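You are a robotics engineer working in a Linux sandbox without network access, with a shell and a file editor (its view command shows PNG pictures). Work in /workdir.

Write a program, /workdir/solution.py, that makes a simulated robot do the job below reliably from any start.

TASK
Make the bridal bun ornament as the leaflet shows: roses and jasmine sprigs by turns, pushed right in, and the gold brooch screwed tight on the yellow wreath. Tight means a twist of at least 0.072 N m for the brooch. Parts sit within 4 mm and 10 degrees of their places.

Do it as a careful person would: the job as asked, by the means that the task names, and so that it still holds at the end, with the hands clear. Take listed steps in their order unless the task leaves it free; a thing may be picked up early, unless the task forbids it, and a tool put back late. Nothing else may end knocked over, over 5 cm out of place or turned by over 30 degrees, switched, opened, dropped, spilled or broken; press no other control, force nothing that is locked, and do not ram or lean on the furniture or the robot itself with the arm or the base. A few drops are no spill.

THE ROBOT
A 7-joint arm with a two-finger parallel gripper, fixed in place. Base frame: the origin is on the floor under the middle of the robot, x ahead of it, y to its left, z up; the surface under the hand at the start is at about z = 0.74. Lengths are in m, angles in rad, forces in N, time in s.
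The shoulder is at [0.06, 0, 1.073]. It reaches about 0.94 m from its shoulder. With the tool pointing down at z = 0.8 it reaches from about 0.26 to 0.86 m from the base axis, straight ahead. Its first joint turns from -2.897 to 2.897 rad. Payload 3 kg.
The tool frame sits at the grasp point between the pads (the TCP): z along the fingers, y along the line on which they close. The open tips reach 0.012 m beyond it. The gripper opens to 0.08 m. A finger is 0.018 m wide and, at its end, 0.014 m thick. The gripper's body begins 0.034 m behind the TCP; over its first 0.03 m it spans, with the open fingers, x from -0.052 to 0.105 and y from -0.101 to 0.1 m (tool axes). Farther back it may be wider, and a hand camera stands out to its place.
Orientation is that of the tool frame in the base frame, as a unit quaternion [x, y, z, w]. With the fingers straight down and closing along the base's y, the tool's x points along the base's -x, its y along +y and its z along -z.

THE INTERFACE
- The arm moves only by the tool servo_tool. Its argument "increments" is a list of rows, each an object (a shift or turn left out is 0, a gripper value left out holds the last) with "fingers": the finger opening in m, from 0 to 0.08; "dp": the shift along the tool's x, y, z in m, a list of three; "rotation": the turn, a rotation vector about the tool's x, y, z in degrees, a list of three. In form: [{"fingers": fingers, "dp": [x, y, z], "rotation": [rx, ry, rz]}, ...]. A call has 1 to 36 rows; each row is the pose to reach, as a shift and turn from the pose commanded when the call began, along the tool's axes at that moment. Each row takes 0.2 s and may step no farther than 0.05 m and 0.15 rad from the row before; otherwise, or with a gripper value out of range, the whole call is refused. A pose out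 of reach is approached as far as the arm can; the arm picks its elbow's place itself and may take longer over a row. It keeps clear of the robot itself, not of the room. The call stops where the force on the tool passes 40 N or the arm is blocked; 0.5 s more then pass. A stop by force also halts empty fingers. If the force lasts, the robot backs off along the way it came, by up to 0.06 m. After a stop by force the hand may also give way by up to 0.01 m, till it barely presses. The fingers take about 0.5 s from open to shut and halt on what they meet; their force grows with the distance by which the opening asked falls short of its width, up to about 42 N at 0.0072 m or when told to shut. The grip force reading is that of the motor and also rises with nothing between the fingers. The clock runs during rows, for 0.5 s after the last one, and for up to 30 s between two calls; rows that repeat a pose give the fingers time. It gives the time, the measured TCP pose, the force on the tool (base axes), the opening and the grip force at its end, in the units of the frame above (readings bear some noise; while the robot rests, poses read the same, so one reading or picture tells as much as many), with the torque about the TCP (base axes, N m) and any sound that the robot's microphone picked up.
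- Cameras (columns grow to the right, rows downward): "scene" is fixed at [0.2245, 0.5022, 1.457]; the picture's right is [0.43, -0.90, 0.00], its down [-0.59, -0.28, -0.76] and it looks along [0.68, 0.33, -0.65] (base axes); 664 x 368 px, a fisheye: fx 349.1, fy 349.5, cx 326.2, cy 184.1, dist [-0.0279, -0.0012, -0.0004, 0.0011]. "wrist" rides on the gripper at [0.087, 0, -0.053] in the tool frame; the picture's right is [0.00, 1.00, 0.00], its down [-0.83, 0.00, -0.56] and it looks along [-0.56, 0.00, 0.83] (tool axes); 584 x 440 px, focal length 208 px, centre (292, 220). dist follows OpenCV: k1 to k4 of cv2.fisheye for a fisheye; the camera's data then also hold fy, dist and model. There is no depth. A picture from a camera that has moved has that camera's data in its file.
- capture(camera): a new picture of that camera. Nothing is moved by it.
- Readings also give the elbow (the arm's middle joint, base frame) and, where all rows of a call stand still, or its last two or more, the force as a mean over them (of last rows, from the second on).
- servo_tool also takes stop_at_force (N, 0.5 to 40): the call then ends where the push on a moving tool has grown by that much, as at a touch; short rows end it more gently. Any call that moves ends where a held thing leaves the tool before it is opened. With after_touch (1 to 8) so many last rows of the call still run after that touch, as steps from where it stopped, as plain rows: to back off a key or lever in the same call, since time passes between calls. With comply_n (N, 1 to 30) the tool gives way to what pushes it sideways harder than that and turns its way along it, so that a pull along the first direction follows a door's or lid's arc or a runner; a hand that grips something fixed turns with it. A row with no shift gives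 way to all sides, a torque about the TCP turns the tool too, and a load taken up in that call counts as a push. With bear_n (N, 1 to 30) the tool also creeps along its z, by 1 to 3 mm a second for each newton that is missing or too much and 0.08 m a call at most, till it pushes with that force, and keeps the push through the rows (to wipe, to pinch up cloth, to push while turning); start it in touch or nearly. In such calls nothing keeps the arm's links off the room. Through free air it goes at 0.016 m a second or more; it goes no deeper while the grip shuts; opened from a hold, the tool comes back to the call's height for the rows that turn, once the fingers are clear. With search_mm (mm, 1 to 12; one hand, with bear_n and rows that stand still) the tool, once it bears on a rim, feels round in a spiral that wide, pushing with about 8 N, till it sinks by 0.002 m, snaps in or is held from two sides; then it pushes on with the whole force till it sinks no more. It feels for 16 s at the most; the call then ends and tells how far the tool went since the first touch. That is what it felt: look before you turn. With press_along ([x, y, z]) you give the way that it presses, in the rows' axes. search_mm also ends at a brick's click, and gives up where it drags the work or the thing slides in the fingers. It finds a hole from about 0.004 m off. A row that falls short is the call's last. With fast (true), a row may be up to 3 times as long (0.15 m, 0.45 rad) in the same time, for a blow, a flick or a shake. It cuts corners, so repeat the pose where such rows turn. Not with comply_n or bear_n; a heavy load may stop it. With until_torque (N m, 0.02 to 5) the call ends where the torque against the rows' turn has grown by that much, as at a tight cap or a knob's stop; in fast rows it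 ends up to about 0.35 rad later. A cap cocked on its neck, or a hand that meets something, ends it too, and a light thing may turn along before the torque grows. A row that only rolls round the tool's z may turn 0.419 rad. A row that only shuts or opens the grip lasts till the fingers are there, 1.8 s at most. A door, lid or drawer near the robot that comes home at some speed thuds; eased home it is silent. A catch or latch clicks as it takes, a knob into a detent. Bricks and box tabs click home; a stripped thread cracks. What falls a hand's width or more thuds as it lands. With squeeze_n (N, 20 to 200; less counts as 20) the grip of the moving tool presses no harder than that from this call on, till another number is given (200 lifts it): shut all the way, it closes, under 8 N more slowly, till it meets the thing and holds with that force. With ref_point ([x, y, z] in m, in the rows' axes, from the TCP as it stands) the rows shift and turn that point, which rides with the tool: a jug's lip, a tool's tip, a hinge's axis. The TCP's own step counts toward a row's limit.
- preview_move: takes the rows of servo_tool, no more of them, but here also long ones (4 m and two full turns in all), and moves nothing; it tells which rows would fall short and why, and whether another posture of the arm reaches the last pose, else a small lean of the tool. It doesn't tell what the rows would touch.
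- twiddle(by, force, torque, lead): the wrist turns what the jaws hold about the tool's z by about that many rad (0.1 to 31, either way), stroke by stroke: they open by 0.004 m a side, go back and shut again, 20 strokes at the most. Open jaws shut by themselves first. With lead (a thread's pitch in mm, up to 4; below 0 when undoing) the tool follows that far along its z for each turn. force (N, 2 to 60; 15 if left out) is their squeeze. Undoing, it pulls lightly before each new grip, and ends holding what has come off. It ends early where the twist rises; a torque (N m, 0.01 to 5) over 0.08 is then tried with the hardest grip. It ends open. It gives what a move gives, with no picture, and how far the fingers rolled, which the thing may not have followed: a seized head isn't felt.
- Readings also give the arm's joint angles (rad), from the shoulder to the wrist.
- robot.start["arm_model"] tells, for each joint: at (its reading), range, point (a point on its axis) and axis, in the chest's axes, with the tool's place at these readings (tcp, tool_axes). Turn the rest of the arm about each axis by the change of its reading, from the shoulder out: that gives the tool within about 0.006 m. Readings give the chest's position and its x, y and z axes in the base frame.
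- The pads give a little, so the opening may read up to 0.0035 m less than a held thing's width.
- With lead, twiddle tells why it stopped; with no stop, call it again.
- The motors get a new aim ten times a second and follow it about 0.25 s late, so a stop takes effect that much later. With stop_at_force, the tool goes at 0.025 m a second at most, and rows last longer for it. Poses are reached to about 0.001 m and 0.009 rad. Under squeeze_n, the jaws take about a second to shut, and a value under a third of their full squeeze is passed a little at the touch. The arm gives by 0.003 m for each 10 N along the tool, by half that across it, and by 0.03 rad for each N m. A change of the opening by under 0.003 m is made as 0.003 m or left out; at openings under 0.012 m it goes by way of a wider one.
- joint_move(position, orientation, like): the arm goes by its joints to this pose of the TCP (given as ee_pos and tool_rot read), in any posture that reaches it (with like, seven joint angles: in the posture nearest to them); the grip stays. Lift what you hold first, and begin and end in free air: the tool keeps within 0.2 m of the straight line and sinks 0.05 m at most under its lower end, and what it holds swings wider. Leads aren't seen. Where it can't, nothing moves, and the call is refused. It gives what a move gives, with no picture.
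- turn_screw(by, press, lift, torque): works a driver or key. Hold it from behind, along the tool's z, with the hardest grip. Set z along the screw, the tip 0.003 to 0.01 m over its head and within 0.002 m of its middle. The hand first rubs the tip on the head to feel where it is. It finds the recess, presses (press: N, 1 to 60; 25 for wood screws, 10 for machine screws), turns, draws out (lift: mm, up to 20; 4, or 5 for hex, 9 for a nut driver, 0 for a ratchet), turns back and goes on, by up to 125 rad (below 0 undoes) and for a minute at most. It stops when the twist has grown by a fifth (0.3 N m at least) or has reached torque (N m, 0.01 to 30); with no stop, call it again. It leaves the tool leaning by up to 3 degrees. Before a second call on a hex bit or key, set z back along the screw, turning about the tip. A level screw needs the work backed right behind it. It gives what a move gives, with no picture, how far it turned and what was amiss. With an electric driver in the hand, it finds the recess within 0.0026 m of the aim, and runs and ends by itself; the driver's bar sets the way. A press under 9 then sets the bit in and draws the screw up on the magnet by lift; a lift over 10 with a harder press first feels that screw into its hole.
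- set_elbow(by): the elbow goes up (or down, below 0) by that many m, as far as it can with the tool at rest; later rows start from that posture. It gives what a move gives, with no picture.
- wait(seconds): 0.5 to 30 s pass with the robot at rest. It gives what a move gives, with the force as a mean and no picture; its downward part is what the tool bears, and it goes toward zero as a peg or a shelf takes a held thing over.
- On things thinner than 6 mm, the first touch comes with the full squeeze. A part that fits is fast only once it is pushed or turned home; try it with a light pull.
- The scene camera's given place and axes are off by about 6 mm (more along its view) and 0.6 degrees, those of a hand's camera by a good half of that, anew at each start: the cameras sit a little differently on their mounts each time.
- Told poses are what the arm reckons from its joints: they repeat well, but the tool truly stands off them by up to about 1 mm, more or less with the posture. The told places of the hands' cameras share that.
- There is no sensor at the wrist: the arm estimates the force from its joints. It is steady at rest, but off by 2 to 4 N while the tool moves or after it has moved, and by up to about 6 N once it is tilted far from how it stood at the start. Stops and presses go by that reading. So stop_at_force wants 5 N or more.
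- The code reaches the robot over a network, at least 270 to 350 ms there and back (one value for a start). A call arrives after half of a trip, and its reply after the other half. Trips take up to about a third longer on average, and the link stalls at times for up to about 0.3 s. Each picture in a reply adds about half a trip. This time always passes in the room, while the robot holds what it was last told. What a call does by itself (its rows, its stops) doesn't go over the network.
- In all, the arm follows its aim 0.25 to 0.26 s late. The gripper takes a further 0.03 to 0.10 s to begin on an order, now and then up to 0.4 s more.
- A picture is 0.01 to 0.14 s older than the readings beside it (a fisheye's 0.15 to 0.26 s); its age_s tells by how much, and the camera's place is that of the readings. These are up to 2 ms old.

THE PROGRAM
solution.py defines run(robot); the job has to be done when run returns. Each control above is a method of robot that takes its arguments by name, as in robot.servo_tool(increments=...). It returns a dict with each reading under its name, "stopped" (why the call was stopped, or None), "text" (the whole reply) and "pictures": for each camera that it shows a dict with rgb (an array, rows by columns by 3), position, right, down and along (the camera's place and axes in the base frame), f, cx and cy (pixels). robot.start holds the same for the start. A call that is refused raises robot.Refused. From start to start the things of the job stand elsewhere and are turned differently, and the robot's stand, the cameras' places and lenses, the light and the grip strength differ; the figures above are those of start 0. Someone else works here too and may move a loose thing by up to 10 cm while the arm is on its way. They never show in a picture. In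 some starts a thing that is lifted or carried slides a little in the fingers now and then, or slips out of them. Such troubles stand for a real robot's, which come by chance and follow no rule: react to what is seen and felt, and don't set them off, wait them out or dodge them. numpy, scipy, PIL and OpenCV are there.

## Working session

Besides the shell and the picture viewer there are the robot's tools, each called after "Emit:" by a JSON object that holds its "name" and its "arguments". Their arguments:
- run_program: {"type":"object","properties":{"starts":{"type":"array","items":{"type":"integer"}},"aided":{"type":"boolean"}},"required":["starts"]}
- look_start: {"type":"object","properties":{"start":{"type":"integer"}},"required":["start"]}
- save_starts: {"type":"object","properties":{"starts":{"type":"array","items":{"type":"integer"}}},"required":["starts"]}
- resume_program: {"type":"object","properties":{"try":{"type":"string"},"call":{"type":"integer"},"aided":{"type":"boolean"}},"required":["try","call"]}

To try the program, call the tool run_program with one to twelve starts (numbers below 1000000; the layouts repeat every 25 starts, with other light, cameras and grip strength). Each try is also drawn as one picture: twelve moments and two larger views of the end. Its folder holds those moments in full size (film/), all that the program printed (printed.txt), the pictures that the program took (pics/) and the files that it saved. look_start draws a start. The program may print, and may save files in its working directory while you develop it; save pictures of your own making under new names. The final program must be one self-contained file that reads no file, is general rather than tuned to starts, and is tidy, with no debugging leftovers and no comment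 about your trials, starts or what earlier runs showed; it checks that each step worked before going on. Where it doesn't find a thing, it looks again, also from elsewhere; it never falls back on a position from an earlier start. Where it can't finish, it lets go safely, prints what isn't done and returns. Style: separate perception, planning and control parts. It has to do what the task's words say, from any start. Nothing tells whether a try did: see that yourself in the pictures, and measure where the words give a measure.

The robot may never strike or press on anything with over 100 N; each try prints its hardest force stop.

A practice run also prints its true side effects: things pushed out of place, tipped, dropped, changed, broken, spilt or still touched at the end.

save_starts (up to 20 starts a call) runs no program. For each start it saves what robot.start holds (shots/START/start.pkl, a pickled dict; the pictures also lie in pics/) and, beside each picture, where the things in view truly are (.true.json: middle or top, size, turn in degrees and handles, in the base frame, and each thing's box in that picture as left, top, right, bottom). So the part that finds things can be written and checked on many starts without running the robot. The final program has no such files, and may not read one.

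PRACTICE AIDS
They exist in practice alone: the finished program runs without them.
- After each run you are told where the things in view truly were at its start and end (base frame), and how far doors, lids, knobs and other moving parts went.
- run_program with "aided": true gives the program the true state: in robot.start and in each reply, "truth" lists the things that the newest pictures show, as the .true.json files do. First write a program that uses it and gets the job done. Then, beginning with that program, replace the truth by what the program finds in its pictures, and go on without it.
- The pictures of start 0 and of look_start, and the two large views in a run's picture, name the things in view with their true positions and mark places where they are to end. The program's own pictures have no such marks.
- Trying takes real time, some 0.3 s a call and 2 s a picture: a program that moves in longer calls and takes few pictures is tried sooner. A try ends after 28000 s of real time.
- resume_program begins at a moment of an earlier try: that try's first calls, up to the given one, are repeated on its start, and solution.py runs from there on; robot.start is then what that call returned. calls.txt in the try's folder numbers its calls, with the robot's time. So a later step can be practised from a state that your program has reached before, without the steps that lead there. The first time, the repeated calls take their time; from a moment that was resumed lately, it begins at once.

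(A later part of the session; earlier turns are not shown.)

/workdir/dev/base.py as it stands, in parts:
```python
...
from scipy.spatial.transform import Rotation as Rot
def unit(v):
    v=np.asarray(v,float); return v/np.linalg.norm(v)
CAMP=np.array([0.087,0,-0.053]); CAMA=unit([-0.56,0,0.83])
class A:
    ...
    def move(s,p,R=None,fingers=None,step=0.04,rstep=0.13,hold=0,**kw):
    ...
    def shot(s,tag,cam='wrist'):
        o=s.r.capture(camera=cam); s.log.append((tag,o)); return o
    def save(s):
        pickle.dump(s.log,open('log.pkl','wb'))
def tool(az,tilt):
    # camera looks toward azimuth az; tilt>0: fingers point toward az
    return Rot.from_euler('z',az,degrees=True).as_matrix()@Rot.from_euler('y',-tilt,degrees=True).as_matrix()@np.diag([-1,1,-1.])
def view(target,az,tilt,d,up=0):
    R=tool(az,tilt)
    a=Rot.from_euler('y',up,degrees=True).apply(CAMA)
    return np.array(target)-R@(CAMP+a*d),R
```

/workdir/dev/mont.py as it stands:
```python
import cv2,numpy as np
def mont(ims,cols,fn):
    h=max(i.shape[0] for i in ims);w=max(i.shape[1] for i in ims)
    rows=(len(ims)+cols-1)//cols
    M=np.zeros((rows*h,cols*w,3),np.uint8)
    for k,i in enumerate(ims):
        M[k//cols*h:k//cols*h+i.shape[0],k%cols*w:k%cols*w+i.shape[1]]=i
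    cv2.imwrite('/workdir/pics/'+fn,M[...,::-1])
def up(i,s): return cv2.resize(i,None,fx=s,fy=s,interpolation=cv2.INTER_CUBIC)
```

Emit:
{"name": "run_program", "arguments": {"starts": [5], "aided": true}}

```text
start 5: the program ran to its end; ended at 34 s after 15 calls; force stops 0; side effects: none; picture: runs/005_start5/film.png
truly, at the start (base frame, m): rose pin middle [0.405, 0.742, 0.749], turned 67.0 degrees; jasmine sprig middle [0.518, 0.404, 0.765], turned 167.0 degrees; rose pin middle [0.01, 0.742, 0.764], turned 158.0 degrees; jasmine sprig middle [0.439, 0.669, 0.749], turned -47.0 degrees; rose pin middle [0.15, 0.491, 0.764], turned 16.0 degrees; jasmine sprig middle [0.309, 0.846, 0.749], turned 171.0 degrees; rose pin middle [0.505, 0.277, 0.765], turned -15.0 degrees; jasmine sprig middle [0.429, 0.277, 0.766], turned -80.0 degrees; rose pin middle [0.095, 0.643, 0.764], turned 132.0 degrees; jasmine sprig middle [0.454, 0.315, 0.765], turned 142.0 degrees; crown wreath middle [0.177, 0.739, 0.768], turned -45.0 degrees; brooch middle [0.563, 0.354, 0.771], turned 135.0 degrees
truly, at the end (base frame, m): rose pin middle [0.405, 0.742, 0.749], turned 67.0 degrees; jasmine sprig middle [0.518, 0.404, 0.765], turned 167.0 degrees; rose pin middle [0.01, 0.742, 0.764], turned 158.0 degrees; jasmine sprig middle [0.439, 0.669, 0.749], turned -47.0 degrees; rose pin middle [0.15, 0.491, 0.764], turned 16.0 degrees; jasmine sprig middle [0.309, 0.846, 0.749], turned 171.0 degrees; rose pin middle [0.505, 0.277, 0.765], turned -15.0 degrees; jasmine sprig middle [0.429, 0.277, 0.766], turned -80.0 degrees; rose pin middle [0.095, 0.643, 0.764], turned 132.0 degrees; jasmine sprig middle [0.454, 0.315, 0.765], turned 142.0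 degrees; crown wreath middle [0.177, 0.739, 0.768], turned -45.0 degrees; brooch middle [0.563, 0.354, 0.771], turned 135.0 degrees
08
grip_force: 0.1
joint angles: [0.988, -0.012, -0.079, 2.084, 1.616, 1.482, -3.039]
elbow: [0.1079, 0.0619, 1.3899]
chest position: [0.0001, -0.0001, 1.0728]
chest axes: [[1.0, 0.0, 0.0], [0.0, 1.0, 0.0], [0.0, 0.0, 1.0]]
clock: 10.8
ee_pos: [0.2433, 0.5581, 1.2349]
tool_rot: [0.678, -0.203, -0.631, -0.319]
force: [-0.3, -1.6, -0.2]
wrist_torque: [0.15, 0.13, -0.19]
grip_width: 0.08
grip_force: 0.1
joint angles: [0.976, -0.009, -0.066, 2.08, 1.616, 1.485, -2.251]
elbow: [0.109, 0.0631, 1.3901]
chest position: [0.0001, -0.0001, 1.0728]
chest axes: [[1.0, 0.0, 0.0], [0.0, 1.0, 0.0], [0.0, 0.0, 1.0]]
clock: 13.3
ee_pos: [0.2438, 0.5579, 1.2348]
tool_rot: [-0.548, 0.446, 0.706, 0.055]
force: [-0.2, -1.8, -0.9]
wrist_torque: [0.12, 0.31, -0.19]
grip_width: 0.08
grip_force: 0.0
joint angles: [0.962, -0.009, -0.054, 2.082, 1.62, 1.487, -1.47]
elbow: [0.109, 0.0631, 1.3901]
chest position: [0.0001, -0.0001, 1.0728]
chest axes: [[1.0, 0.0, 0.0], [0.0, 1.0, 0.0], [0.0, 0.0, 1.0]]
clock: 15.8
ee_pos: [0.2429, 0.5582, 1.2348]
tool_rot: [-0.334, 0.623, 0.672, -0.221]
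force: [0.4, -0.1, 1.3]
wrist_torque: [0.07, -0.07, 0.0]
grip_width: 0.08
grip_force: 0.1
joint angles: [0.949, -0.01, -0.04, 2.084, 1.62, 1.484, -0.681]
elbow: [0.109, 0.0631, 1.3901]
chest position: [0.0001, -0.0001, 1.0728]
chest axes: [[1.0, 0.0, 0.0], [0.0, 1.0, 0.0], [0.0, 0.0, 1.0]]
clock: 18.3
ee_pos: [0.2435, 0.5578, 1.2347]
tool_rot: [-0.069, 0.704, 0.537, -0.46]
force: [-0.7, -1.4, 2.7]
wrist_torque: [-0.1, 0.02, -0.16]
grip_width: 0.08
grip_force: 0.1
joint angles: [0.937, -0.012, -0.028, 2.086, 1.62, 1.482, 0.105]
elbow: [0.108, 0.0619, 1.3901]
chest position: [0.0001, -0.0001, 1.0728]
chest axes: [[1.0, 0.0, 0.0], [0.0, 1.0, 0.0], [0.0, 0.0, 1.0]]
clock: 24.7
ee_pos: [0.2429, 0.5578, 1.2347]
tool_rot: [-0.622, -0.335, 0.218, 0.673]
force: [0.4, -1.1, 1.0]
wrist_torque: [0.03, 0.0, -0.11]
grip_width: 0.08
grip_force: 0.1
joint angles: [2.674, -0.942, -1.349, 2.143, 0.846, 0.707, -3.587]
elbow: [0.315, -0.0388, 1.2742]
chest position: [0.0001, -0.0001, 1.0728]
chest axes: [[1.0, 0.0, 0.0], [0.0, 1.0, 0.0], [0.0, 0.0, 1.0]]
clock: 33.3
ee_pos: [0.2432, 0.5578, 1.2354]
tool_rot: [-0.446, -0.548, -0.056, 0.706]
force: [0.6, -1.3, 0.0]
wrist_torque: [0.02, 0.21, -0.2]
grip_width: 0.08
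grip_force: 0.1
joint angles: [1.098, -0.012, -0.188, 2.084, 1.62, 1.482, 1.67]
elbow: [0.1093, 0.062, 1.39]
chest position: [0.0001, -0.0001, 1.0728]
chest axes: [[1.0, 0.0, 0.0], [0.0, 1.0, 0.0], [0.0, 0.0, 1.0]]
```

```bash
cd /workdir; cat > dev/cam.py <<'E'
import numpy as np,cv2
def proj(c,P):
    P=np.asarray(P,float)
    q=(P-c['position'])@np.column_stack([c['right'],c['down'],c['along']])
    if 'dist' in c:
        r=np.hypot(q[...,0],q[...,1]);th=np.arctan2(r,q[...,2]);k=c['dist']
        td=th*(1+k[0]*th**2+k[1]*th**4+k[2]*th**6+k[3]*th**8)
        return np.stack([c['cx']+c['f']*td*q[...,0]/r,c['cy']+c['fy']*td*q[...,1]/r],-1)
    return np.stack([c['cx']+c['f']*q[...,0]/q[...,2],c['cy']+c['f']*q[...,1]/q[...,2]],-1)
def ortho(c,o,ex,ey,xr,yr,s=4,grid=10):
    xs=np.arange(xr[0]*s,xr[1]*s)/s/1000;ys=np.arange(yr[0]*s,yr[1]*s)/s/1000
    P=np.array(o)+xs[None,:,None]*np.array(ex)+ys[:,None,None]*np.array(ey)
    uv=proj(c,P).astype(np.float32)-0.5
    im=cv2.remap(c['rgb'],uv[...,0],uv[...,1],cv2.INTER_CUBIC)
    if grid:
      ov=im.copy()
      for x in range(int(np.ceil(xr[0]/grid))*grid,xr[1],grid):
        u=int((x-xr[0])*s);cv2.line(ov,(u,0),(u,im.shape[0]),(255,255,0) if x==0 else (0,255,255),1)
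      for y in range(int(np.ceil(yr[0]/grid))*grid,yr[1],grid):
        u=int((y-yr[0])*s);cv2.line(ov,(0,u),(im.shape[1],u),(255,255,0) if y==0 else (0,255,255),1)
      im=cv2.addWeighted(im,.7,ov,.3,0)
      for x in range(int(np.ceil(xr[0]/grid))*grid,xr[1],grid): cv2.putText(im,str(x),(int((x-xr[0])*s),10),0,0.35,(255,0,255))
      for y in range(int(np.ceil(yr[0]/grid))*grid,yr[1],grid): cv2.putText(im,str(y),(0,int((y-yr[0])*s)),0,0.35,(255,0,255))
    return im
E
python3 - <<'E'
import pickle,sys
sys.path.insert(0,'dev')
from mont import *;from cam import *
L=pickle.load(open('runs/005_start5/log.pkl','rb'))
ims=[]
for k in (0,4,2,6):
    o=L[k][1];p,R=o['pose']
    ims.append(ortho(o['pictures']['scene'],p,R[:,0 if k in(0,4) else 1],R[:,2],(-110,125),(-170,25),3.6))
mont(ims,2,'m1.png')
E
```

```text
(no output)
```

View /workdir/pics/m1.png

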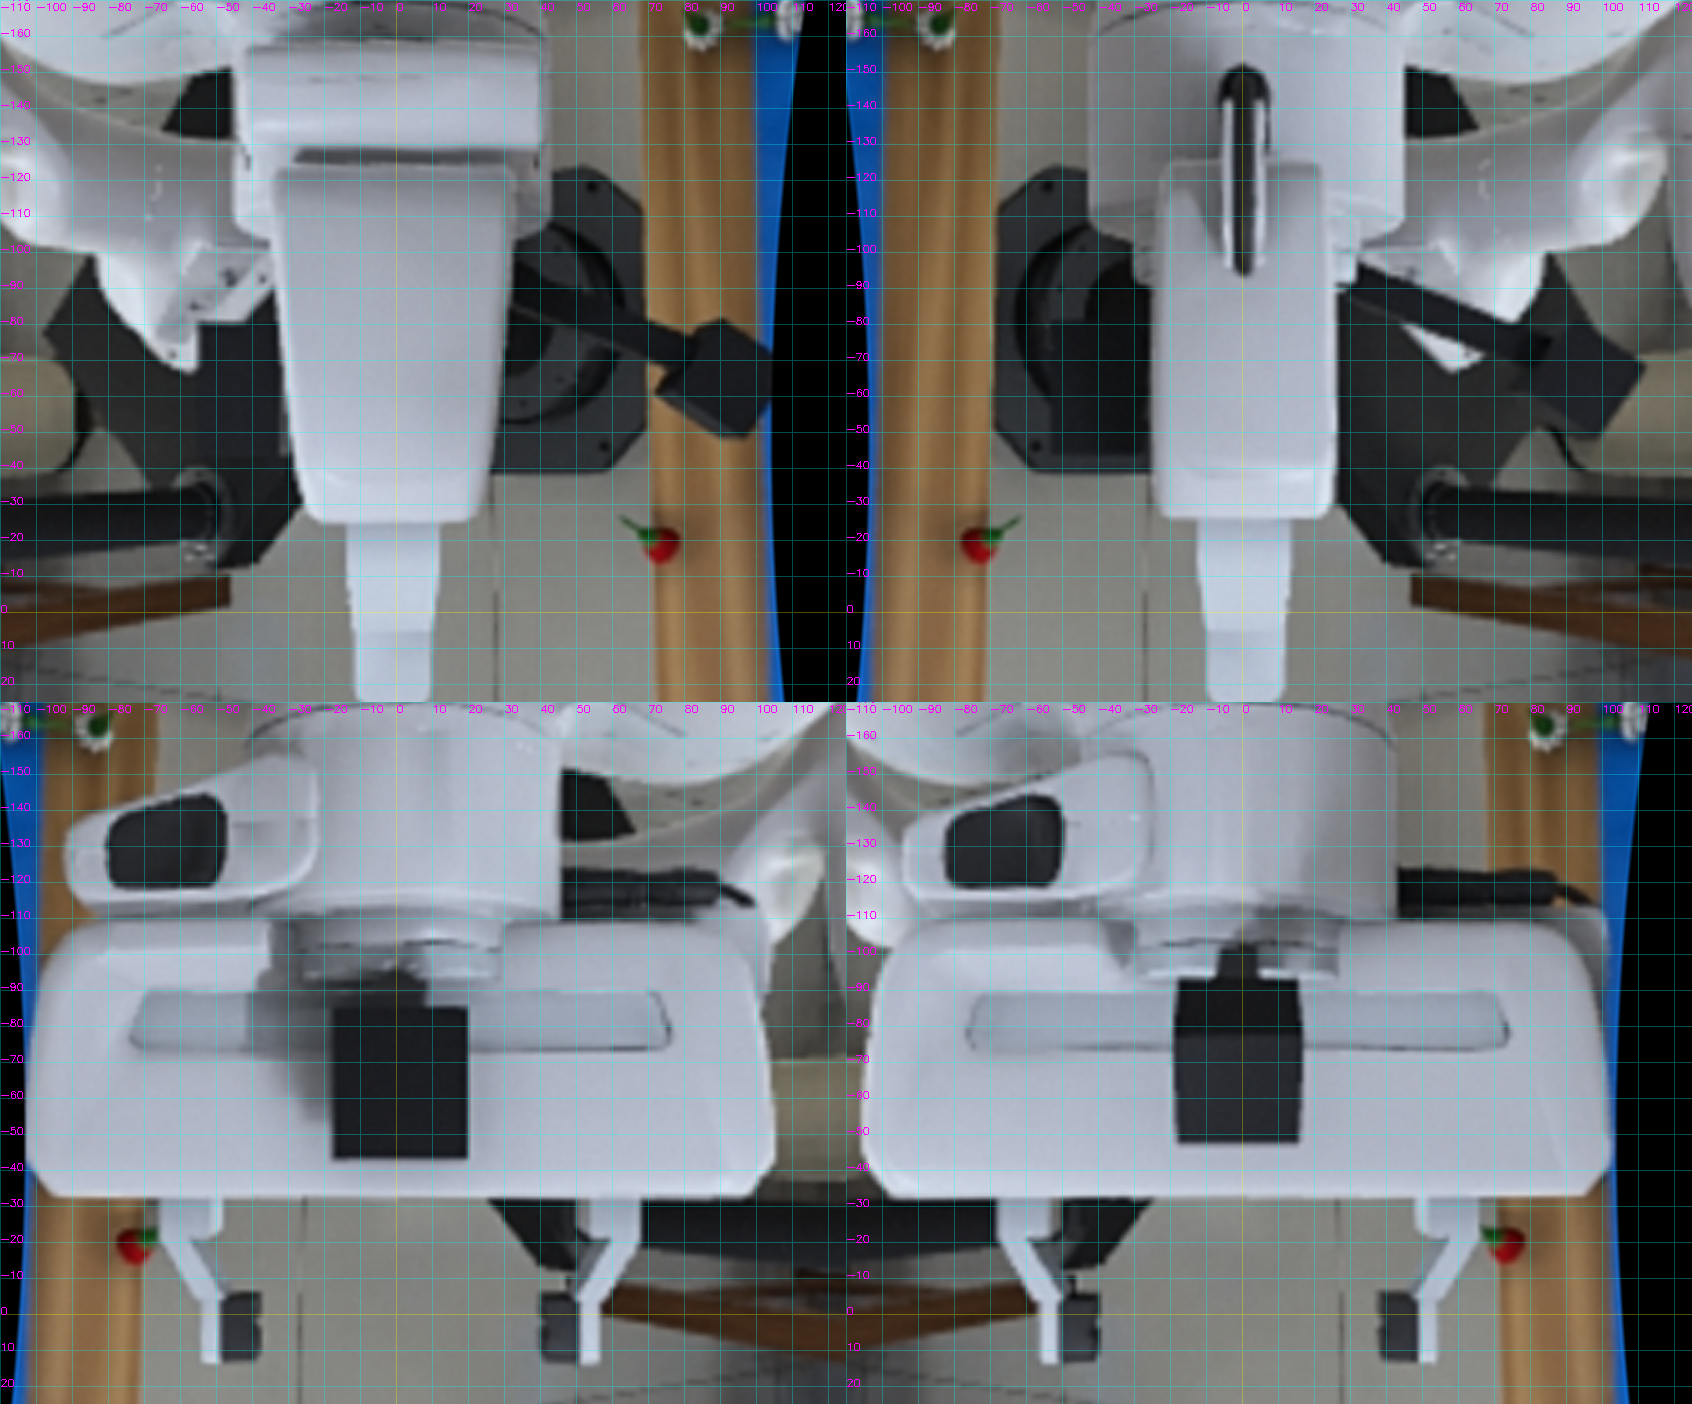

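```bash
cd /workdir; python3 - <<'E'
import pickle,sys
sys.path.insert(0,'dev')
from mont import *;from cam import *
L=pickle.load(open('runs/005_start5/log.pkl','rb'))
ims=[]
for k in (0,4):
    o=L[k][1];p,R=o['pose']
    c=dict(o['pictures']['scene']);c['rgb']=np.clip(c['rgb'].astype(int)*4,0,255).astype(np.uint8)
    ims.append(ortho(c,p,R[:,0],R[:,2],(-80,120),(-110,-20),3.6))
mont(ims,2,'m1.png')
E
cat dev/base.py - > solution.py <<'E'
def run(robot):
    a=A(robot)
    B=np.array([0.408,0.438,0.74]);ex=unit([1,-1,0]);ey=unit([1,1,0])
    P=B-0.42*ex+0.0*ey
    o=a.move(*view(P,45,-10,0.3,10));a.shot('v')
    for tilt,h,y in [(0,0.012,-0.06),(45,0.016,-0.05),(55,0.025,-0.05),(65,0.035,-0.05),(75,0.045,-0.05),(-25,0.016,-0.06),(-35,0.025,-0.06),(-45,0.04,-0.06),(-55,0.06,-0.06)]:
        P=B-0.45*ex+y*ey
        R=tool(45,tilt) if tilt>=0 else tool(225,tilt)
        a.move([a.p[0],a.p[1],0.9])
        if tilt==-25:
            a.move(P+[0,0,0.16],tool(135,0))
        a.move(P+[0,0,0.16],R,fingers=0.03)
        a.move(P+[0,0,h+0.012])
        o=a.move(P+[0,0,0.005],step=0.001,stop_at_force=6)
        print('TOUCH',tilt,o['ee_pos'][2]-0.74,o['force'],o['wrist_torque'])
    a.move([a.p[0],a.p[1],0.9])
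    a.save()
E
```

```text
(no output)
```

View /workdir/pics/m1.png

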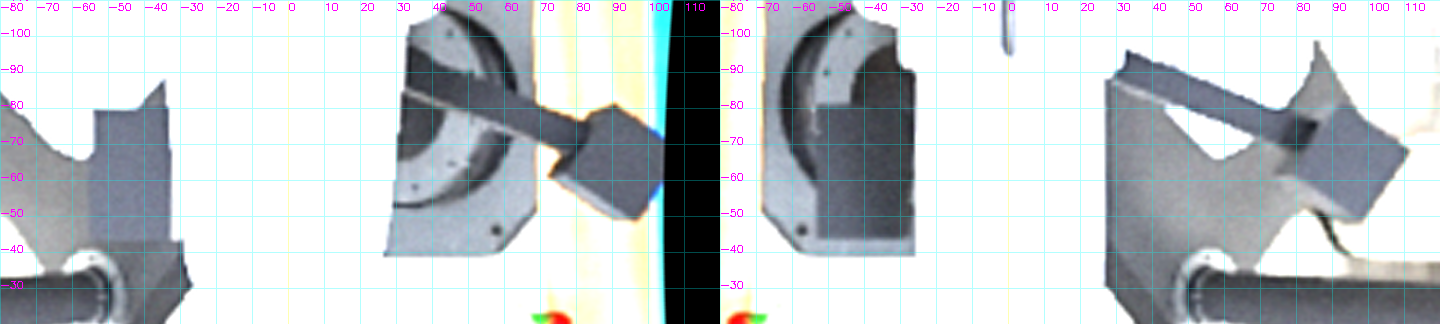

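Emit:
{"name": "run_program", "arguments": {"starts": [9], "aided": true}}

```text
start 9: the program ran to its end; ended at 103 s after 42 calls; force stops 4, the hardest at 104 N; side effects: none; picture: runs/006_start9/film.png
truly, at the start (base frame, m): rose pin middle [0.553, 0.16, 0.765], turned -123.0 degrees; jasmine sprig middle [0.495, 0.386, 0.765], turned -138.0 degrees; rose pin middle [0.161, 0.692, 0.764], turned -11.0 degrees; jasmine sprig middle [0.411, 0.679, 0.749], turned -97.0 degrees; rose pin middle [0.17, 0.469, 0.766], turned -129.0 degrees; jasmine sprig middle [0.294, 0.608, 0.78], turned 155.0 degrees; rose pin middle [0.449, 0.301, 0.78], turned -158.0 degrees; jasmine sprig middle [0.376, 0.265, 0.749], turned -149.0 degrees; rose pin middle [0.374, 0.621, 0.765], turned 161.0 degrees; jasmine sprig middle [0.521, 0.228, 0.765], turned 164.0 degrees; crown wreath middle [0.213, 0.633, 0.768], turned -45.0 degrees; brooch middle [0.598, 0.247, 0.771], turned 135.0 degrees; bun pad middle [0.414, 0.445, 0.793], turned -45.0 degrees; bun board middle [0.407, 0.438, 0.759], turned -45.0 degrees
truly, at the end (base frame, m): rose pin middle [0.553, 0.16, 0.765], turned -123.0 degrees; jasmine sprig middle [0.495, 0.386, 0.765], turned -138.0 degrees; rose pin middle [0.161, 0.692, 0.764], turned -11.0 degrees; jasmine sprig middle [0.411, 0.679, 0.749], turned -97.0 degrees; rose pin middle [0.17, 0.469, 0.766], turned -129.0 degrees; jasmine sprig middle [0.294, 0.608, 0.78], turned 155.0 degrees; rose pin middle [0.449, 0.301, 0.78], turned -158.0 degrees; jasmine sprig middle [0.376, 0.265, 0.749], turned -149.0 degrees; rose pin middle [0.374, 0.621, 0.765], turned 161.0 degrees; jasmine sprig middle [0.521, 0.228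, 0.765], turned 164.0 degrees; crown wreath middle [0.213, 0.633, 0.768], turned -45.0 degrees; brooch middle [0.598, 0.247, 0.771], turned 135.0 degrees; silk kerchief middle [0.215, 0.935, 0.765], its own corners [[0.152, 0.845, 0.804], [0.085, 0.941, 0.74], [0.341, 1.007, 0.741], [0.338, 0.883, 0.776]], 27% lying open; red tape gun middle [0.07, 1.078, 0.769], turned 47.0 degrees
46 -0.00017164  0.0104    ] clock: 68.5
ee_pos: [0.0488, 0.7136, 0.7554]
tool_rot: [0.881, 0.365, 0.278, -0.114]
force: [1.5, 0.5, 1.8]
wrist_torque: [-0.39, 0.17, 0.13]
grip_width: 0.0296
grip_force: 0.0
joint angles: [0.81, 1.36, 1.094, 1.641, -2.039, 1.18, -1.286]
elbow: [0.2259, 0.2799, 1.102]
joints allow a turn about the tool's z of: [3.491, -2.443]
chest position: [-0.0001, 0.0, 1.0729]
chest axes: [[1.0, 0.0, 0.0], [0.0, 1.0, 0.0], [0.0, 0.0, 1.0]]
stops so far: 4, the hardest at 104 N
stopped in row 26: the force on the tool changed by as much as was asked; the commanded pose now lies on the row's line, as far along as the tool got
TOUCH -35 0.01539999999999997 [1.5, 0.5, 1.8] [-0.39, 0.17, 0.13]
STOP stopped in row 5: the force on the tool changed by as much as was asked; the commanded pose now lies on the row's line, as far along as the tool got [-2.75541595e-04  2.83553372e-05  1.04000000e-02] clock: 83.0
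ee_pos: [0.0471, 0.7138, 0.7554]
tool_rot: [0.853, 0.355, 0.352, -0.147]
force: [1.3, 1.6, 2.3]
wrist_torque: [-0.3, 0.17, 0.02]
grip_width: 0.0296
grip_force: 0.0
joint angles: [0.859, 1.307, 1.025, 1.682, -2.183, 1.211, -1.134]
elbow: [0.2129, 0.2859, 1.114]
joints allow a turn about the tool's z of: [3.316, -2.618]
chest position: [-0.0001, 0.0, 1.0729]
chest axes: [[1.0, 0.0, 0.0], [0.0, 1.0, 0.0], [0.0, 0.0, 1.0]]
stops so far: 4, the hardest at 104 N
stopped in row 5: the force on the tool changed by as much as was asked; the commanded pose now lies on the row's line, as far along as the tool got
TOUCH -45 0.01539999999999997 [1.3, 1.6, 2.3] [-0.3, 0.17, 0.02]
STOP stopped in row 22: the force on the tool changed by as much as was asked; the commanded pose now lies on the row's line, as far along as the tool got [ 2.44584051e-05 -1.71644663e-04  1.21000000e-02] clock: 101.1
ee_pos: [0.0474, 0.7136, 0.7571]
tool_rot: [0.819, 0.34, 0.426, -0.177]
force: [1.7, 2.0, 2.7]
wrist_torque: [-0.41, 0.19, 0.1]
grip_width: 0.0296
grip_force: 0.0
joint angles: [0.922, 1.267, 0.956, 1.712, -2.313, 1.29, -0.995]
elbow: [0.1968, 0.2919, 1.1218]
joints allow a turn about the tool's z of: [3.316, -2.793]
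chest position: [-0.0001, 0.0, 1.0729]
chest axes: [[1.0, 0.0, 0.0], [0.0, 1.0, 0.0], [0.0, 0.0, 1.0]]
stops so far: 4, the hardest at 104 N
stopped in row 22: the force on the tool changed by as much as was asked; the commanded pose now lies on the row's line, as far along as the tool got
TOUCH -55 0.017100000000000004 [1.7, 2.0, 2.7] [-0.41, 0.19, 0.1]
```

```bash
cd /workdir; grep -E "TOUCH|^STOP|joint angles|ee_pos|elbow" runs/006_start9/printed.txt | cut -c1-260 | head -50
```

```text
STOP stopped in row 16: the force on the tool changed by as much as was asked; the commanded pose now lies on the row's line, as far along as the tool got [-0.00037554  0.00012836  0.0074    ] clock: 12.4
ee_pos: [0.047, 0.7139, 0.7524]
joint angles: [1.485, 0.963, 0.129, 1.442, -0.157, 0.745, 0.892]
elbow: [0.0758, 0.306, 1.1859]
TOUCH 0 0.012399999999999967 [-0.2, -0.3, 1.7] [-0.1, -0.15, 0.03]
STOP stopped in row 4: the force on the tool passed its limit at 67 N (the readings are from after the stop); the commanded pose is now the measured one [ 0.00015339 -0.00054271  0.0047    ] clock: 18.3
ee_pos: [0.0546, 0.7203, 0.7727]
joint angles: [2.063, 0.963, -0.541, 1.677, -0.986, 0.257, 1.97]
elbow: [-0.0442, 0.2838, 1.195]
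STOP stopped in row 3: the force on the tool changed by as much as was asked; the commanded pose now lies on the row's line, as far along as the tool got [-0.00014661 -0.00064271  0.0274    ] clock: 19.9
ee_pos: [0.0543, 0.7202, 0.7724]
joint angles: [2.066, 0.965, -0.545, 1.677, -0.99, 0.257, 1.976]
elbow: [-0.0449, 0.2839, 1.1949]
TOUCH 45 0.032399999999999984 [1.3, 2.2, 3.9] [-0.51, 0.41, 0.01]
STOP stopped in row 4: the force on the tool passed its limit at 92 N (the readings are from after the stop); the commanded pose is now the measured one [-5.46609407e-04  5.72875254e-05  1.27000000e-02] clock: 27.3
ee_pos: [0.0539, 0.7209, 0.7897]
joint angles: [0.812, 1.344, 1.108, 1.742, -2.379, 1.372, 2.026]
elbow: [0.224, 0.2801, 1.1081]
STOP stopped in row 5: the force on the tool changed by as much as was asked; the commanded pose now lies on the row's line, as far along as the tool got [-3.72875254e-05  3.45830020e-04  3.55600000e-02] clock: 29.1
ee_pos: [0.0543, 0.7212, 0.7895]
joint angles: [0.813, 1.344, 1.108, 1.74, -2.375, 1.37, 2.028]
elbow: [0.224, 0.2801, 1.1081]
TOUCH 55 0.04949999999999999 [0.9, 1.8, 4.0] [-0.41, 0.27, -0.12]
STOP stopped in row 3: the force on the tool passed its limit at 79 N (the readings are from after the stop); the commanded pose is now the measured one [0.00045339 0.00065729 0.0229    ] clock: 35.0
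ee_pos: [0.0549, 0.7215, 0.8099]
joint angles: [0.806, 1.37, 1.127, 1.794, -2.564, 1.515, 2.068]
elbow: [0.2249, 0.2799, 1.1009]
STOP stopped in row 4: the force on the tool changed by as much as was asked; the commanded pose now lies on the row's line, as far along as the tool got [0.00055111 0.00076404 0.03564462] clock: 36.7
ee_pos: [0.0552, 0.7219, 0.8096]
joint angles: [0.806, 1.368, 1.126, 1.791, -2.559, 1.511, 2.066]
elbow: [0.225, 0.28, 1.1021]
TOUCH 65 0.0696 [1.2, 2.6, 1.4] [-0.46, 0.09, -0.01]
STOP stopped in row 3: the force on the tool passed its limit at 104 N (the readings are from after the stop); the commanded pose is now the measured one [-4.66094067e-05  2.57287525e-04  3.07000000e-02] clock: 41.2
ee_pos: [0.0544, 0.7211, 0.8277]
joint angles: [0.801, 1.424, 1.143, 1.829, -2.763, 1.662, 2.07]
elbow: [0.227, 0.2798, 1.0849]
STOP stopped in row 4: the force on the tool changed by as much as was asked; the commanded pose now lies on the row's line, as far along as the tool got [0.00017978 0.00051159 0.03556988] clock: 42.9
ee_pos: [0.0546, 0.7215, 0.8274]
joint angles: [0.801, 1.422, 1.143, 1.827, -2.758, 1.658, 2.07]
elbow: [0.227, 0.2802, 1.0861]
TOUCH 75 0.08740000000000003 [1.5, 3.2, 2.0] [-0.35, 0.1, -0.06]
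STOP stopped in row 18: the force on the tool changed by as much as was asked; the commanded pose now lies on the row's line, as far along as the tool got [-0.00027554  0.00112836  0.0104    ] clock: 57.9
ee_pos: [0.0471, 0.7149, 0.7554]
joint angles: [0.784, 1.419, 1.159, 1.583, -1.892, 1.182, -1.429]
elbow: [0.2309, 0.2778, 1.0881]
TOUCH -25 0.01539999999999997 [0.6, 1.5, 2.4] [-0.24, 0.07, -0.05]
STOP stopped in row 26: the force on the tool changed by as much as was asked; the commanded pose now lies on the row's line, as far along as the tool got [ 0.00142446 -0.00017164  0.0104    ] clock: 68.5
ee_pos: [0.0488, 0.7136, 0.7554]
joint angles: [0.81, 1.36, 1.094, 1.641, -2.039, 1.18, -1.286]
elbow: [0.2259, 0.2799, 1.102]
```

View /workdir/runs/006_start9/film.png

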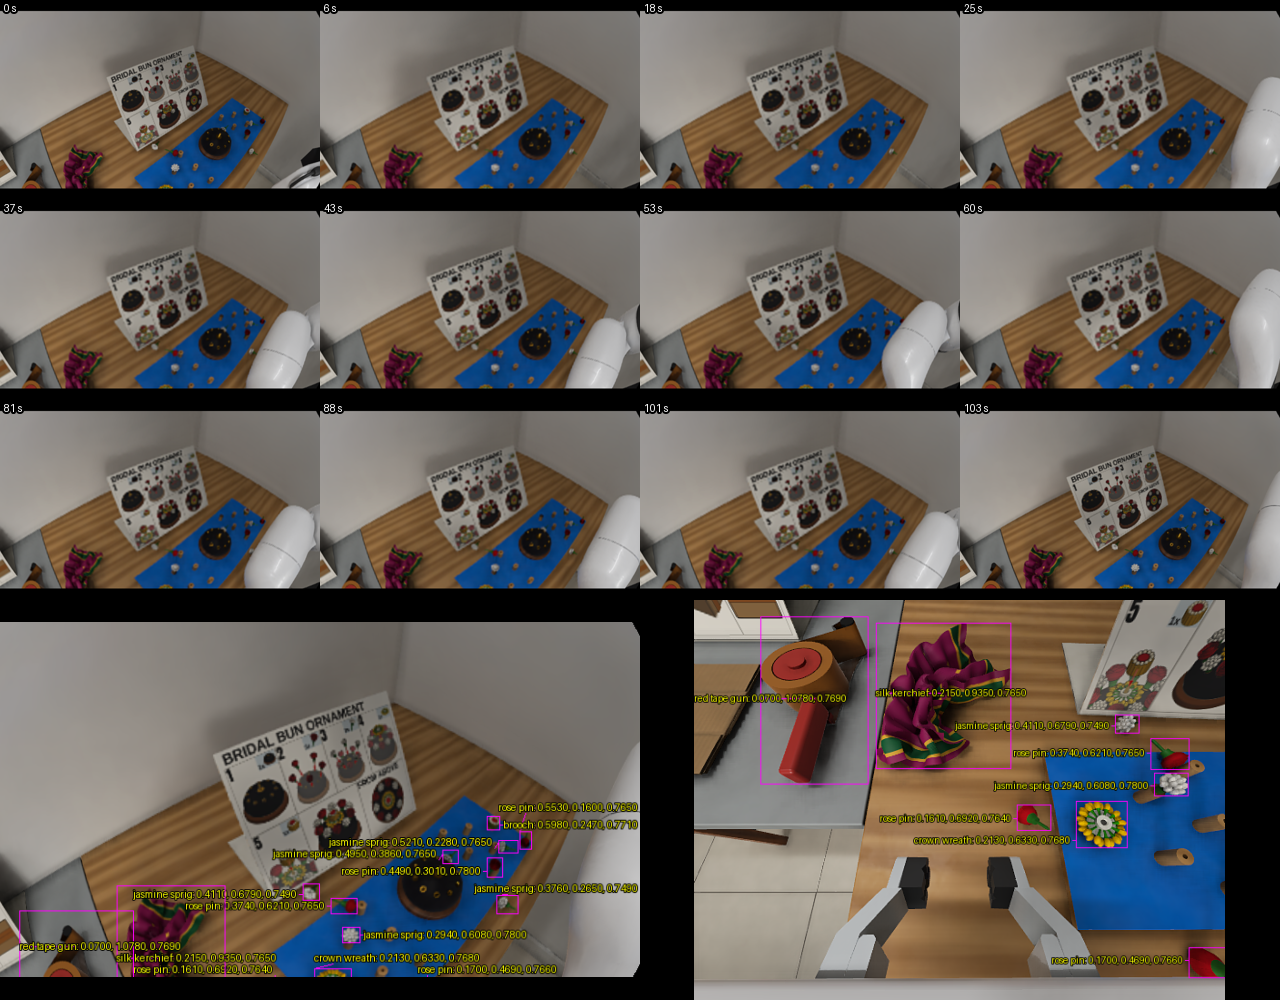

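```bash
cd /workdir; cat dev/base.py - > solution.py <<'E'
def run(robot):
    a=A(robot)
    c=robot.start['pictures']['scene']['position']
    def prev(p,R):
        t=time.time()
        o=robot.preview_move(increments=[{'dp':(a.R.T@(np.array(p)-a.p)).tolist(),'rotation':np.degrees(Rot.from_matrix(a.R.T@R).as_rotvec()).tolist()}])
        print({k:v for k,v in o.items() if k not in('truth','pictures')},time.time()-t)
    prev([0.4,0.4,0.9],tool(45,0))
    prev([0.8,0.8,0.9],tool(45,0))
    prev([0.4,0.4,0.9],tool(-110,0))
    prev([0.22,0.65,1.1],tool(45,0))
    o=robot.preview_move(increments=[{'rotation':[0,0,-100]},{'rotation':[0,0,-200]},{'rotation':[0,0,-300]},{'rotation':[0,0,-400]}]);print(o['text'])
    a.move([0.35,0.2,1.05],tool(100,0))
    a.move([0.35,0.25,1.05],tool(120,75)); a.shot('up')
    a.move([0.35,0.2,1.05],tool(170,75)); a.shot('up')
    a.move([0.35,0.25,1.05],tool(100,0))
    for p in ([0.56,0.74,0.93],):
        pass
    t=time.time();c=time.process_time();x=np.random.rand(2000,2000);
    for i in range(20): y=np.sqrt(x*x+1)
    print(time.time()-t,time.process_time()-c)
    import os;print(os.cpu_count(),os.getcwd(),os.path.exists('/workdir/dev'))
    a.save()
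E
```

```text
(no output)
```

Emit:
{"name": "run_program", "arguments": {"starts": [11]}}

```text
start 11: the program ran to its end; ended at 16 s after 11 calls; force stops 0; side effects: none; picture: runs/007_start11/film.png
truly, at the start (base frame, m): rose pin middle [0.588, 0.392, 0.765], turned 141.0 degrees; jasmine sprig middle [0.467, 0.449, 0.78], turned -5.0 degrees; rose pin middle [0.151, 0.626, 0.765], turned 115.0 degrees; jasmine sprig middle [0.282, 0.662, 0.765], turned -94.0 degrees; rose pin middle [0.23, 0.798, 0.765], turned -7.0 degrees; jasmine sprig middle [0.318, 0.749, 0.778], turned -68.0 degrees; rose pin middle [0.434, 0.658, 0.754], turned 87.0 degrees; jasmine sprig middle [0.414, 0.396, 0.78], turned -125.0 degrees; rose pin middle [0.25, 0.46, 0.749], turned 175.0 degrees; jasmine sprig middle [0.413, 0.344, 0.757], turned -27.0 degrees; crown wreath middle [0.177, 0.739, 0.768], turned -45.0 degrees; brooch middle [0.563, 0.354, 0.771], turned 135.0 degrees; bun pad middle [0.379, 0.552, 0.793], turned -45.0 degrees; bun board middle [0.372, 0.544, 0.759], turned -45.0 degrees; bun ornament leaflet middle [0.533, 0.744, 0.873], turned -45.0 degrees
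truly, at the end (base frame, m): rose pin middle [0.588, 0.392, 0.765], turned 141.0 degrees; jasmine sprig middle [0.467, 0.449, 0.78], turned -5.0 degrees; rose pin middle [0.151, 0.626, 0.765], turned 115.0 degrees; jasmine sprig middle [0.282, 0.662, 0.765], turned -94.0 degrees; rose pin middle [0.23, 0.798, 0.765], turned -7.0 degrees; jasmine sprig middle [0.318, 0.749, 0.778], turned -68.0 degrees; rose pin middle [0.434, 0.658, 0.754], turned 87.0 degrees; jasmine sprig middle [0.414, 0.396, 0.78], turned -125.0 degrees; rose pin middle [0.25, 0.46, 0.749], turned 175.0 degrees; jasmine sprig middle [0.413, 0.344, 0.757], turned -27.0 degrees; crown wreath middle [0.177, 0.739, 0.768], turned -45.0 degrees; brooch middle [0.563, 0.354, 0.771], turned 135.0 degrees; bun pad middle [0.379, 0.552, 0.793], turned -45.0 degrees; bun board middle [0.372, 0.544, 0.759], turned -45.0 degrees
{'stopped': None, 'text': 'every row is in reach', 'every row is in reach': ''} 0.19891119003295898
{'stopped': None, 'text': 'would fall short: row 1 (row 1: the arm is stretched; short by 0.294 m and 0.384 rad; no clear posture reaches the last pose from here)', 'would fall short': 'row 1 (row 1: the arm is stretched; short by 0.294 m and 0.384 rad; no clear posture reaches the last pose from here)'} 0.34693264961242676
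{'stopped': None, 'text': 'every row is in reach', 'every row is in reach': ''} 0.27513575553894043
{'stopped': None, 'text': 'every row is in reach', 'every row is in reach': ''} 0.22045636177062988
would fall short: row 4 (row 4: joint 2, 7 at its end (1 is at the shoulder); short by 0.001 m and 1.536 rad; another posture of the arm reaches the last pose)
0.325484037399292 0.325232394
2 /workdir/runs/007_start11 True
```

```bash
cd /workdir; python3 - <<'E'
import pickle,sys
sys.path.insert(0,'dev')
from mont import *;from cam import *
L=pickle.load(open('runs/007_start11/log.pkl','rb'))
ims=[]
for t,o in L:
    c=o['pictures']['wrist'];im=c['rgb'].copy();u=proj(c,[0.2235,0.6491,1.2968]);cv2.circle(im,tuple(int(x) for x in u),5,(255,0,0));ims.append(im[::-1,::-1])
s=pickle.load(open('shots/22/start.pkl','rb'));ims.append(s['pictures']['scene']['rgb'][:,:584])
mont(ims,3,'m1.png')
E
```

```text
(no output)
```

View /workdir/pics/m1.png

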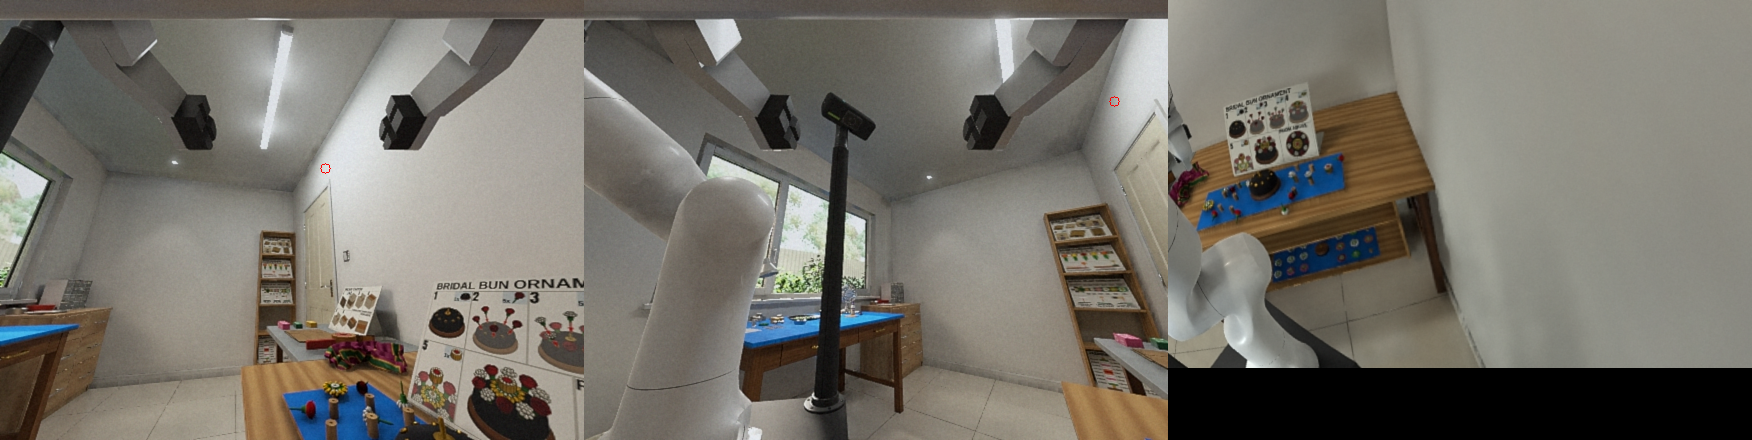

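```bash
mkdir -p /workdir/src; cd /workdir; cat > src/00_head.py <<'E'
"""Makes the bridal bun ornament: five roses and five jasmine sprigs by turns in the
bun's eyelets, then the wreath on the post, then the brooch screwed down on it.

The file has four parts: geometry, perception (wrist camera only), planning and control.
"""
from dataclasses import dataclass, field, replace

import cv2
import numpy as np
from scipy import ndimage
from scipy.optimize import least_squares
from scipy.spatial.transform import Rotation

E
cat > src/05_geom.py <<'E'
# =============================================================================
# Geometry
# =============================================================================

UP = np.array([0.0, 0.0, 1.0])
TOOL_DOWN = np.diag([-1.0, 1.0, -1.0])


def norm(v):
    return np.linalg.norm(v, axis=-1)


def unit(v):
    v = np.asarray(v, float)
    return v / np.maximum(norm(v), 1e-12)[..., None]


def turn(rotvec):
    return Rotation.from_rotvec(rotvec).as_matrix()


def rotvec_of(matrix):
    return Rotation.from_matrix(matrix).as_rotvec()


def angle_between(a, b):
    return np.arccos(np.clip(np.sum(unit(a) * unit(b), axis=-1), -1.0, 1.0))


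def wrap(angle):
    return (angle + np.pi) % (2 * np.pi) - np.pi


def heading(angle):
    angle = np.asarray(angle, float)
    return np.stack([np.cos(angle), np.sin(angle), np.zeros_like(angle)], axis=-1)


def across(axis):
    """Two unit vectors square to an axis, the first of them level."""
    side = np.cross(UP, axis)
    side = unit(side) if norm(side) > 1e-6 else np.array([1.0, 0.0, 0.0])
    return side, np.cross(axis, side)


def frame(rotation, position):
    rotation, position = np.asarray(rotation, float), np.asarray(position, float)
    pose = np.zeros(np.broadcast_shapes(rotation.shape[:-2], position.shape[:-1]) + (4, 4))
    pose[..., :3, :3], pose[..., :3, 3], pose[..., 3, 3] = rotation, position, 1.0
    return pose


def shifted(pose, shift):
    return frame(pose[..., :3, :3], pose[..., :3, 3] + shift)


def carry(pose, points):
    """Points given in a frame, expressed outside it."""
    return np.asarray(points, float) @ pose[:3, :3].T + pose[:3, 3]


def local(pose, points):
    """Points given outside a frame, expressed in it."""
    return (np.asarray(points, float) - pose[:3, 3]) @ pose[:3, :3]


def tool_rotation(yaw, lean=(0.0, 0.0, 0.0)):
    """The tool with its camera facing along `yaw` and its fingers swung towards the level
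    vector `lean` by that vector's length."""
    return turn(np.cross(lean, UP)) @ turn(np.multiply.outer(yaw, UP)) @ TOOL_DOWN


def yaw_and_lean(rotation):
    fingers = rotation[..., :, 2]
    lean = unit(fingers * [1.0, 1.0, 0.0]) * angle_between(fingers, -UP)[..., None]
    upright = turn(-np.cross(lean, UP)) @ rotation @ TOOL_DOWN
    return np.arctan2(upright[..., 1, 0], upright[..., 0, 0]), lean


E
cat > dev/surv.py <<'E'
exec(open('/workdir/src/00_head.py').read());exec(open('/workdir/src/05_geom.py').read())
exec(open('/workdir/dev/base.py').read().replace('def unit','def unit0'))
def run(robot):
    a=A(robot)
    T={t['name']:t for t in robot.start['truth']}
    w=np.array(T['crown wreath']['centre']);d=np.array(T['brooch']['centre'])-w
    B=w+d*276/545;B[2]=0.752;ex=unit([1,-1,0]);ey=unit([1,1,0])
    J=[]
    def go(cam,yaw,lean):
        R=tool_rotation(np.radians(yaw),np.radians(lean)*unit((cam-[0.06,0,0])*[1,1,0]))
        p=cam-R@CAMP
        q0=a.last['joint angles'];T0=frame(a.R,a.p)
        a.move(p,R)
        J.append((q0,T0,frame(a.R,a.p),a.last['joint angles']))
    def shot(tag):
        o=a.shot(tag);o['last']={k:v for k,v in a.last.items() if k not in('truth','pictures')}
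    go(B-0.12*ey+0.36*UP,110,15)
    go(B-0.03*ey+0.38*UP,222,25);shot('over')
    for x in (-0.26,0,0.26):
        c=B+x*ex+0.01*ey+0.29*UP
        az=np.degrees(np.arctan2(c[1],c[0]-0.06))
        go(c,min(225,az+198),22);shot('surv')
    bun=B+0.01*ey
    go(bun+0.21*UP+0.02*ex,225,30);shot('bun')
    go(bun+0.22*UP+0.06*ex-0.01*ey,140,15);shot('bun')
    go(bun+0.23*UP-0.08*ey,50,5);shot('bun')
    go(bun+0.22*UP-0.06*ex-0.02*ey,-35,15);shot('bun')
    pickle.dump(J,open('J.pkl','wb'))
    a.save()
E
echo "exec(open('/workdir/dev/surv.py').read())" > solution.py
```

```text
(no output)
```

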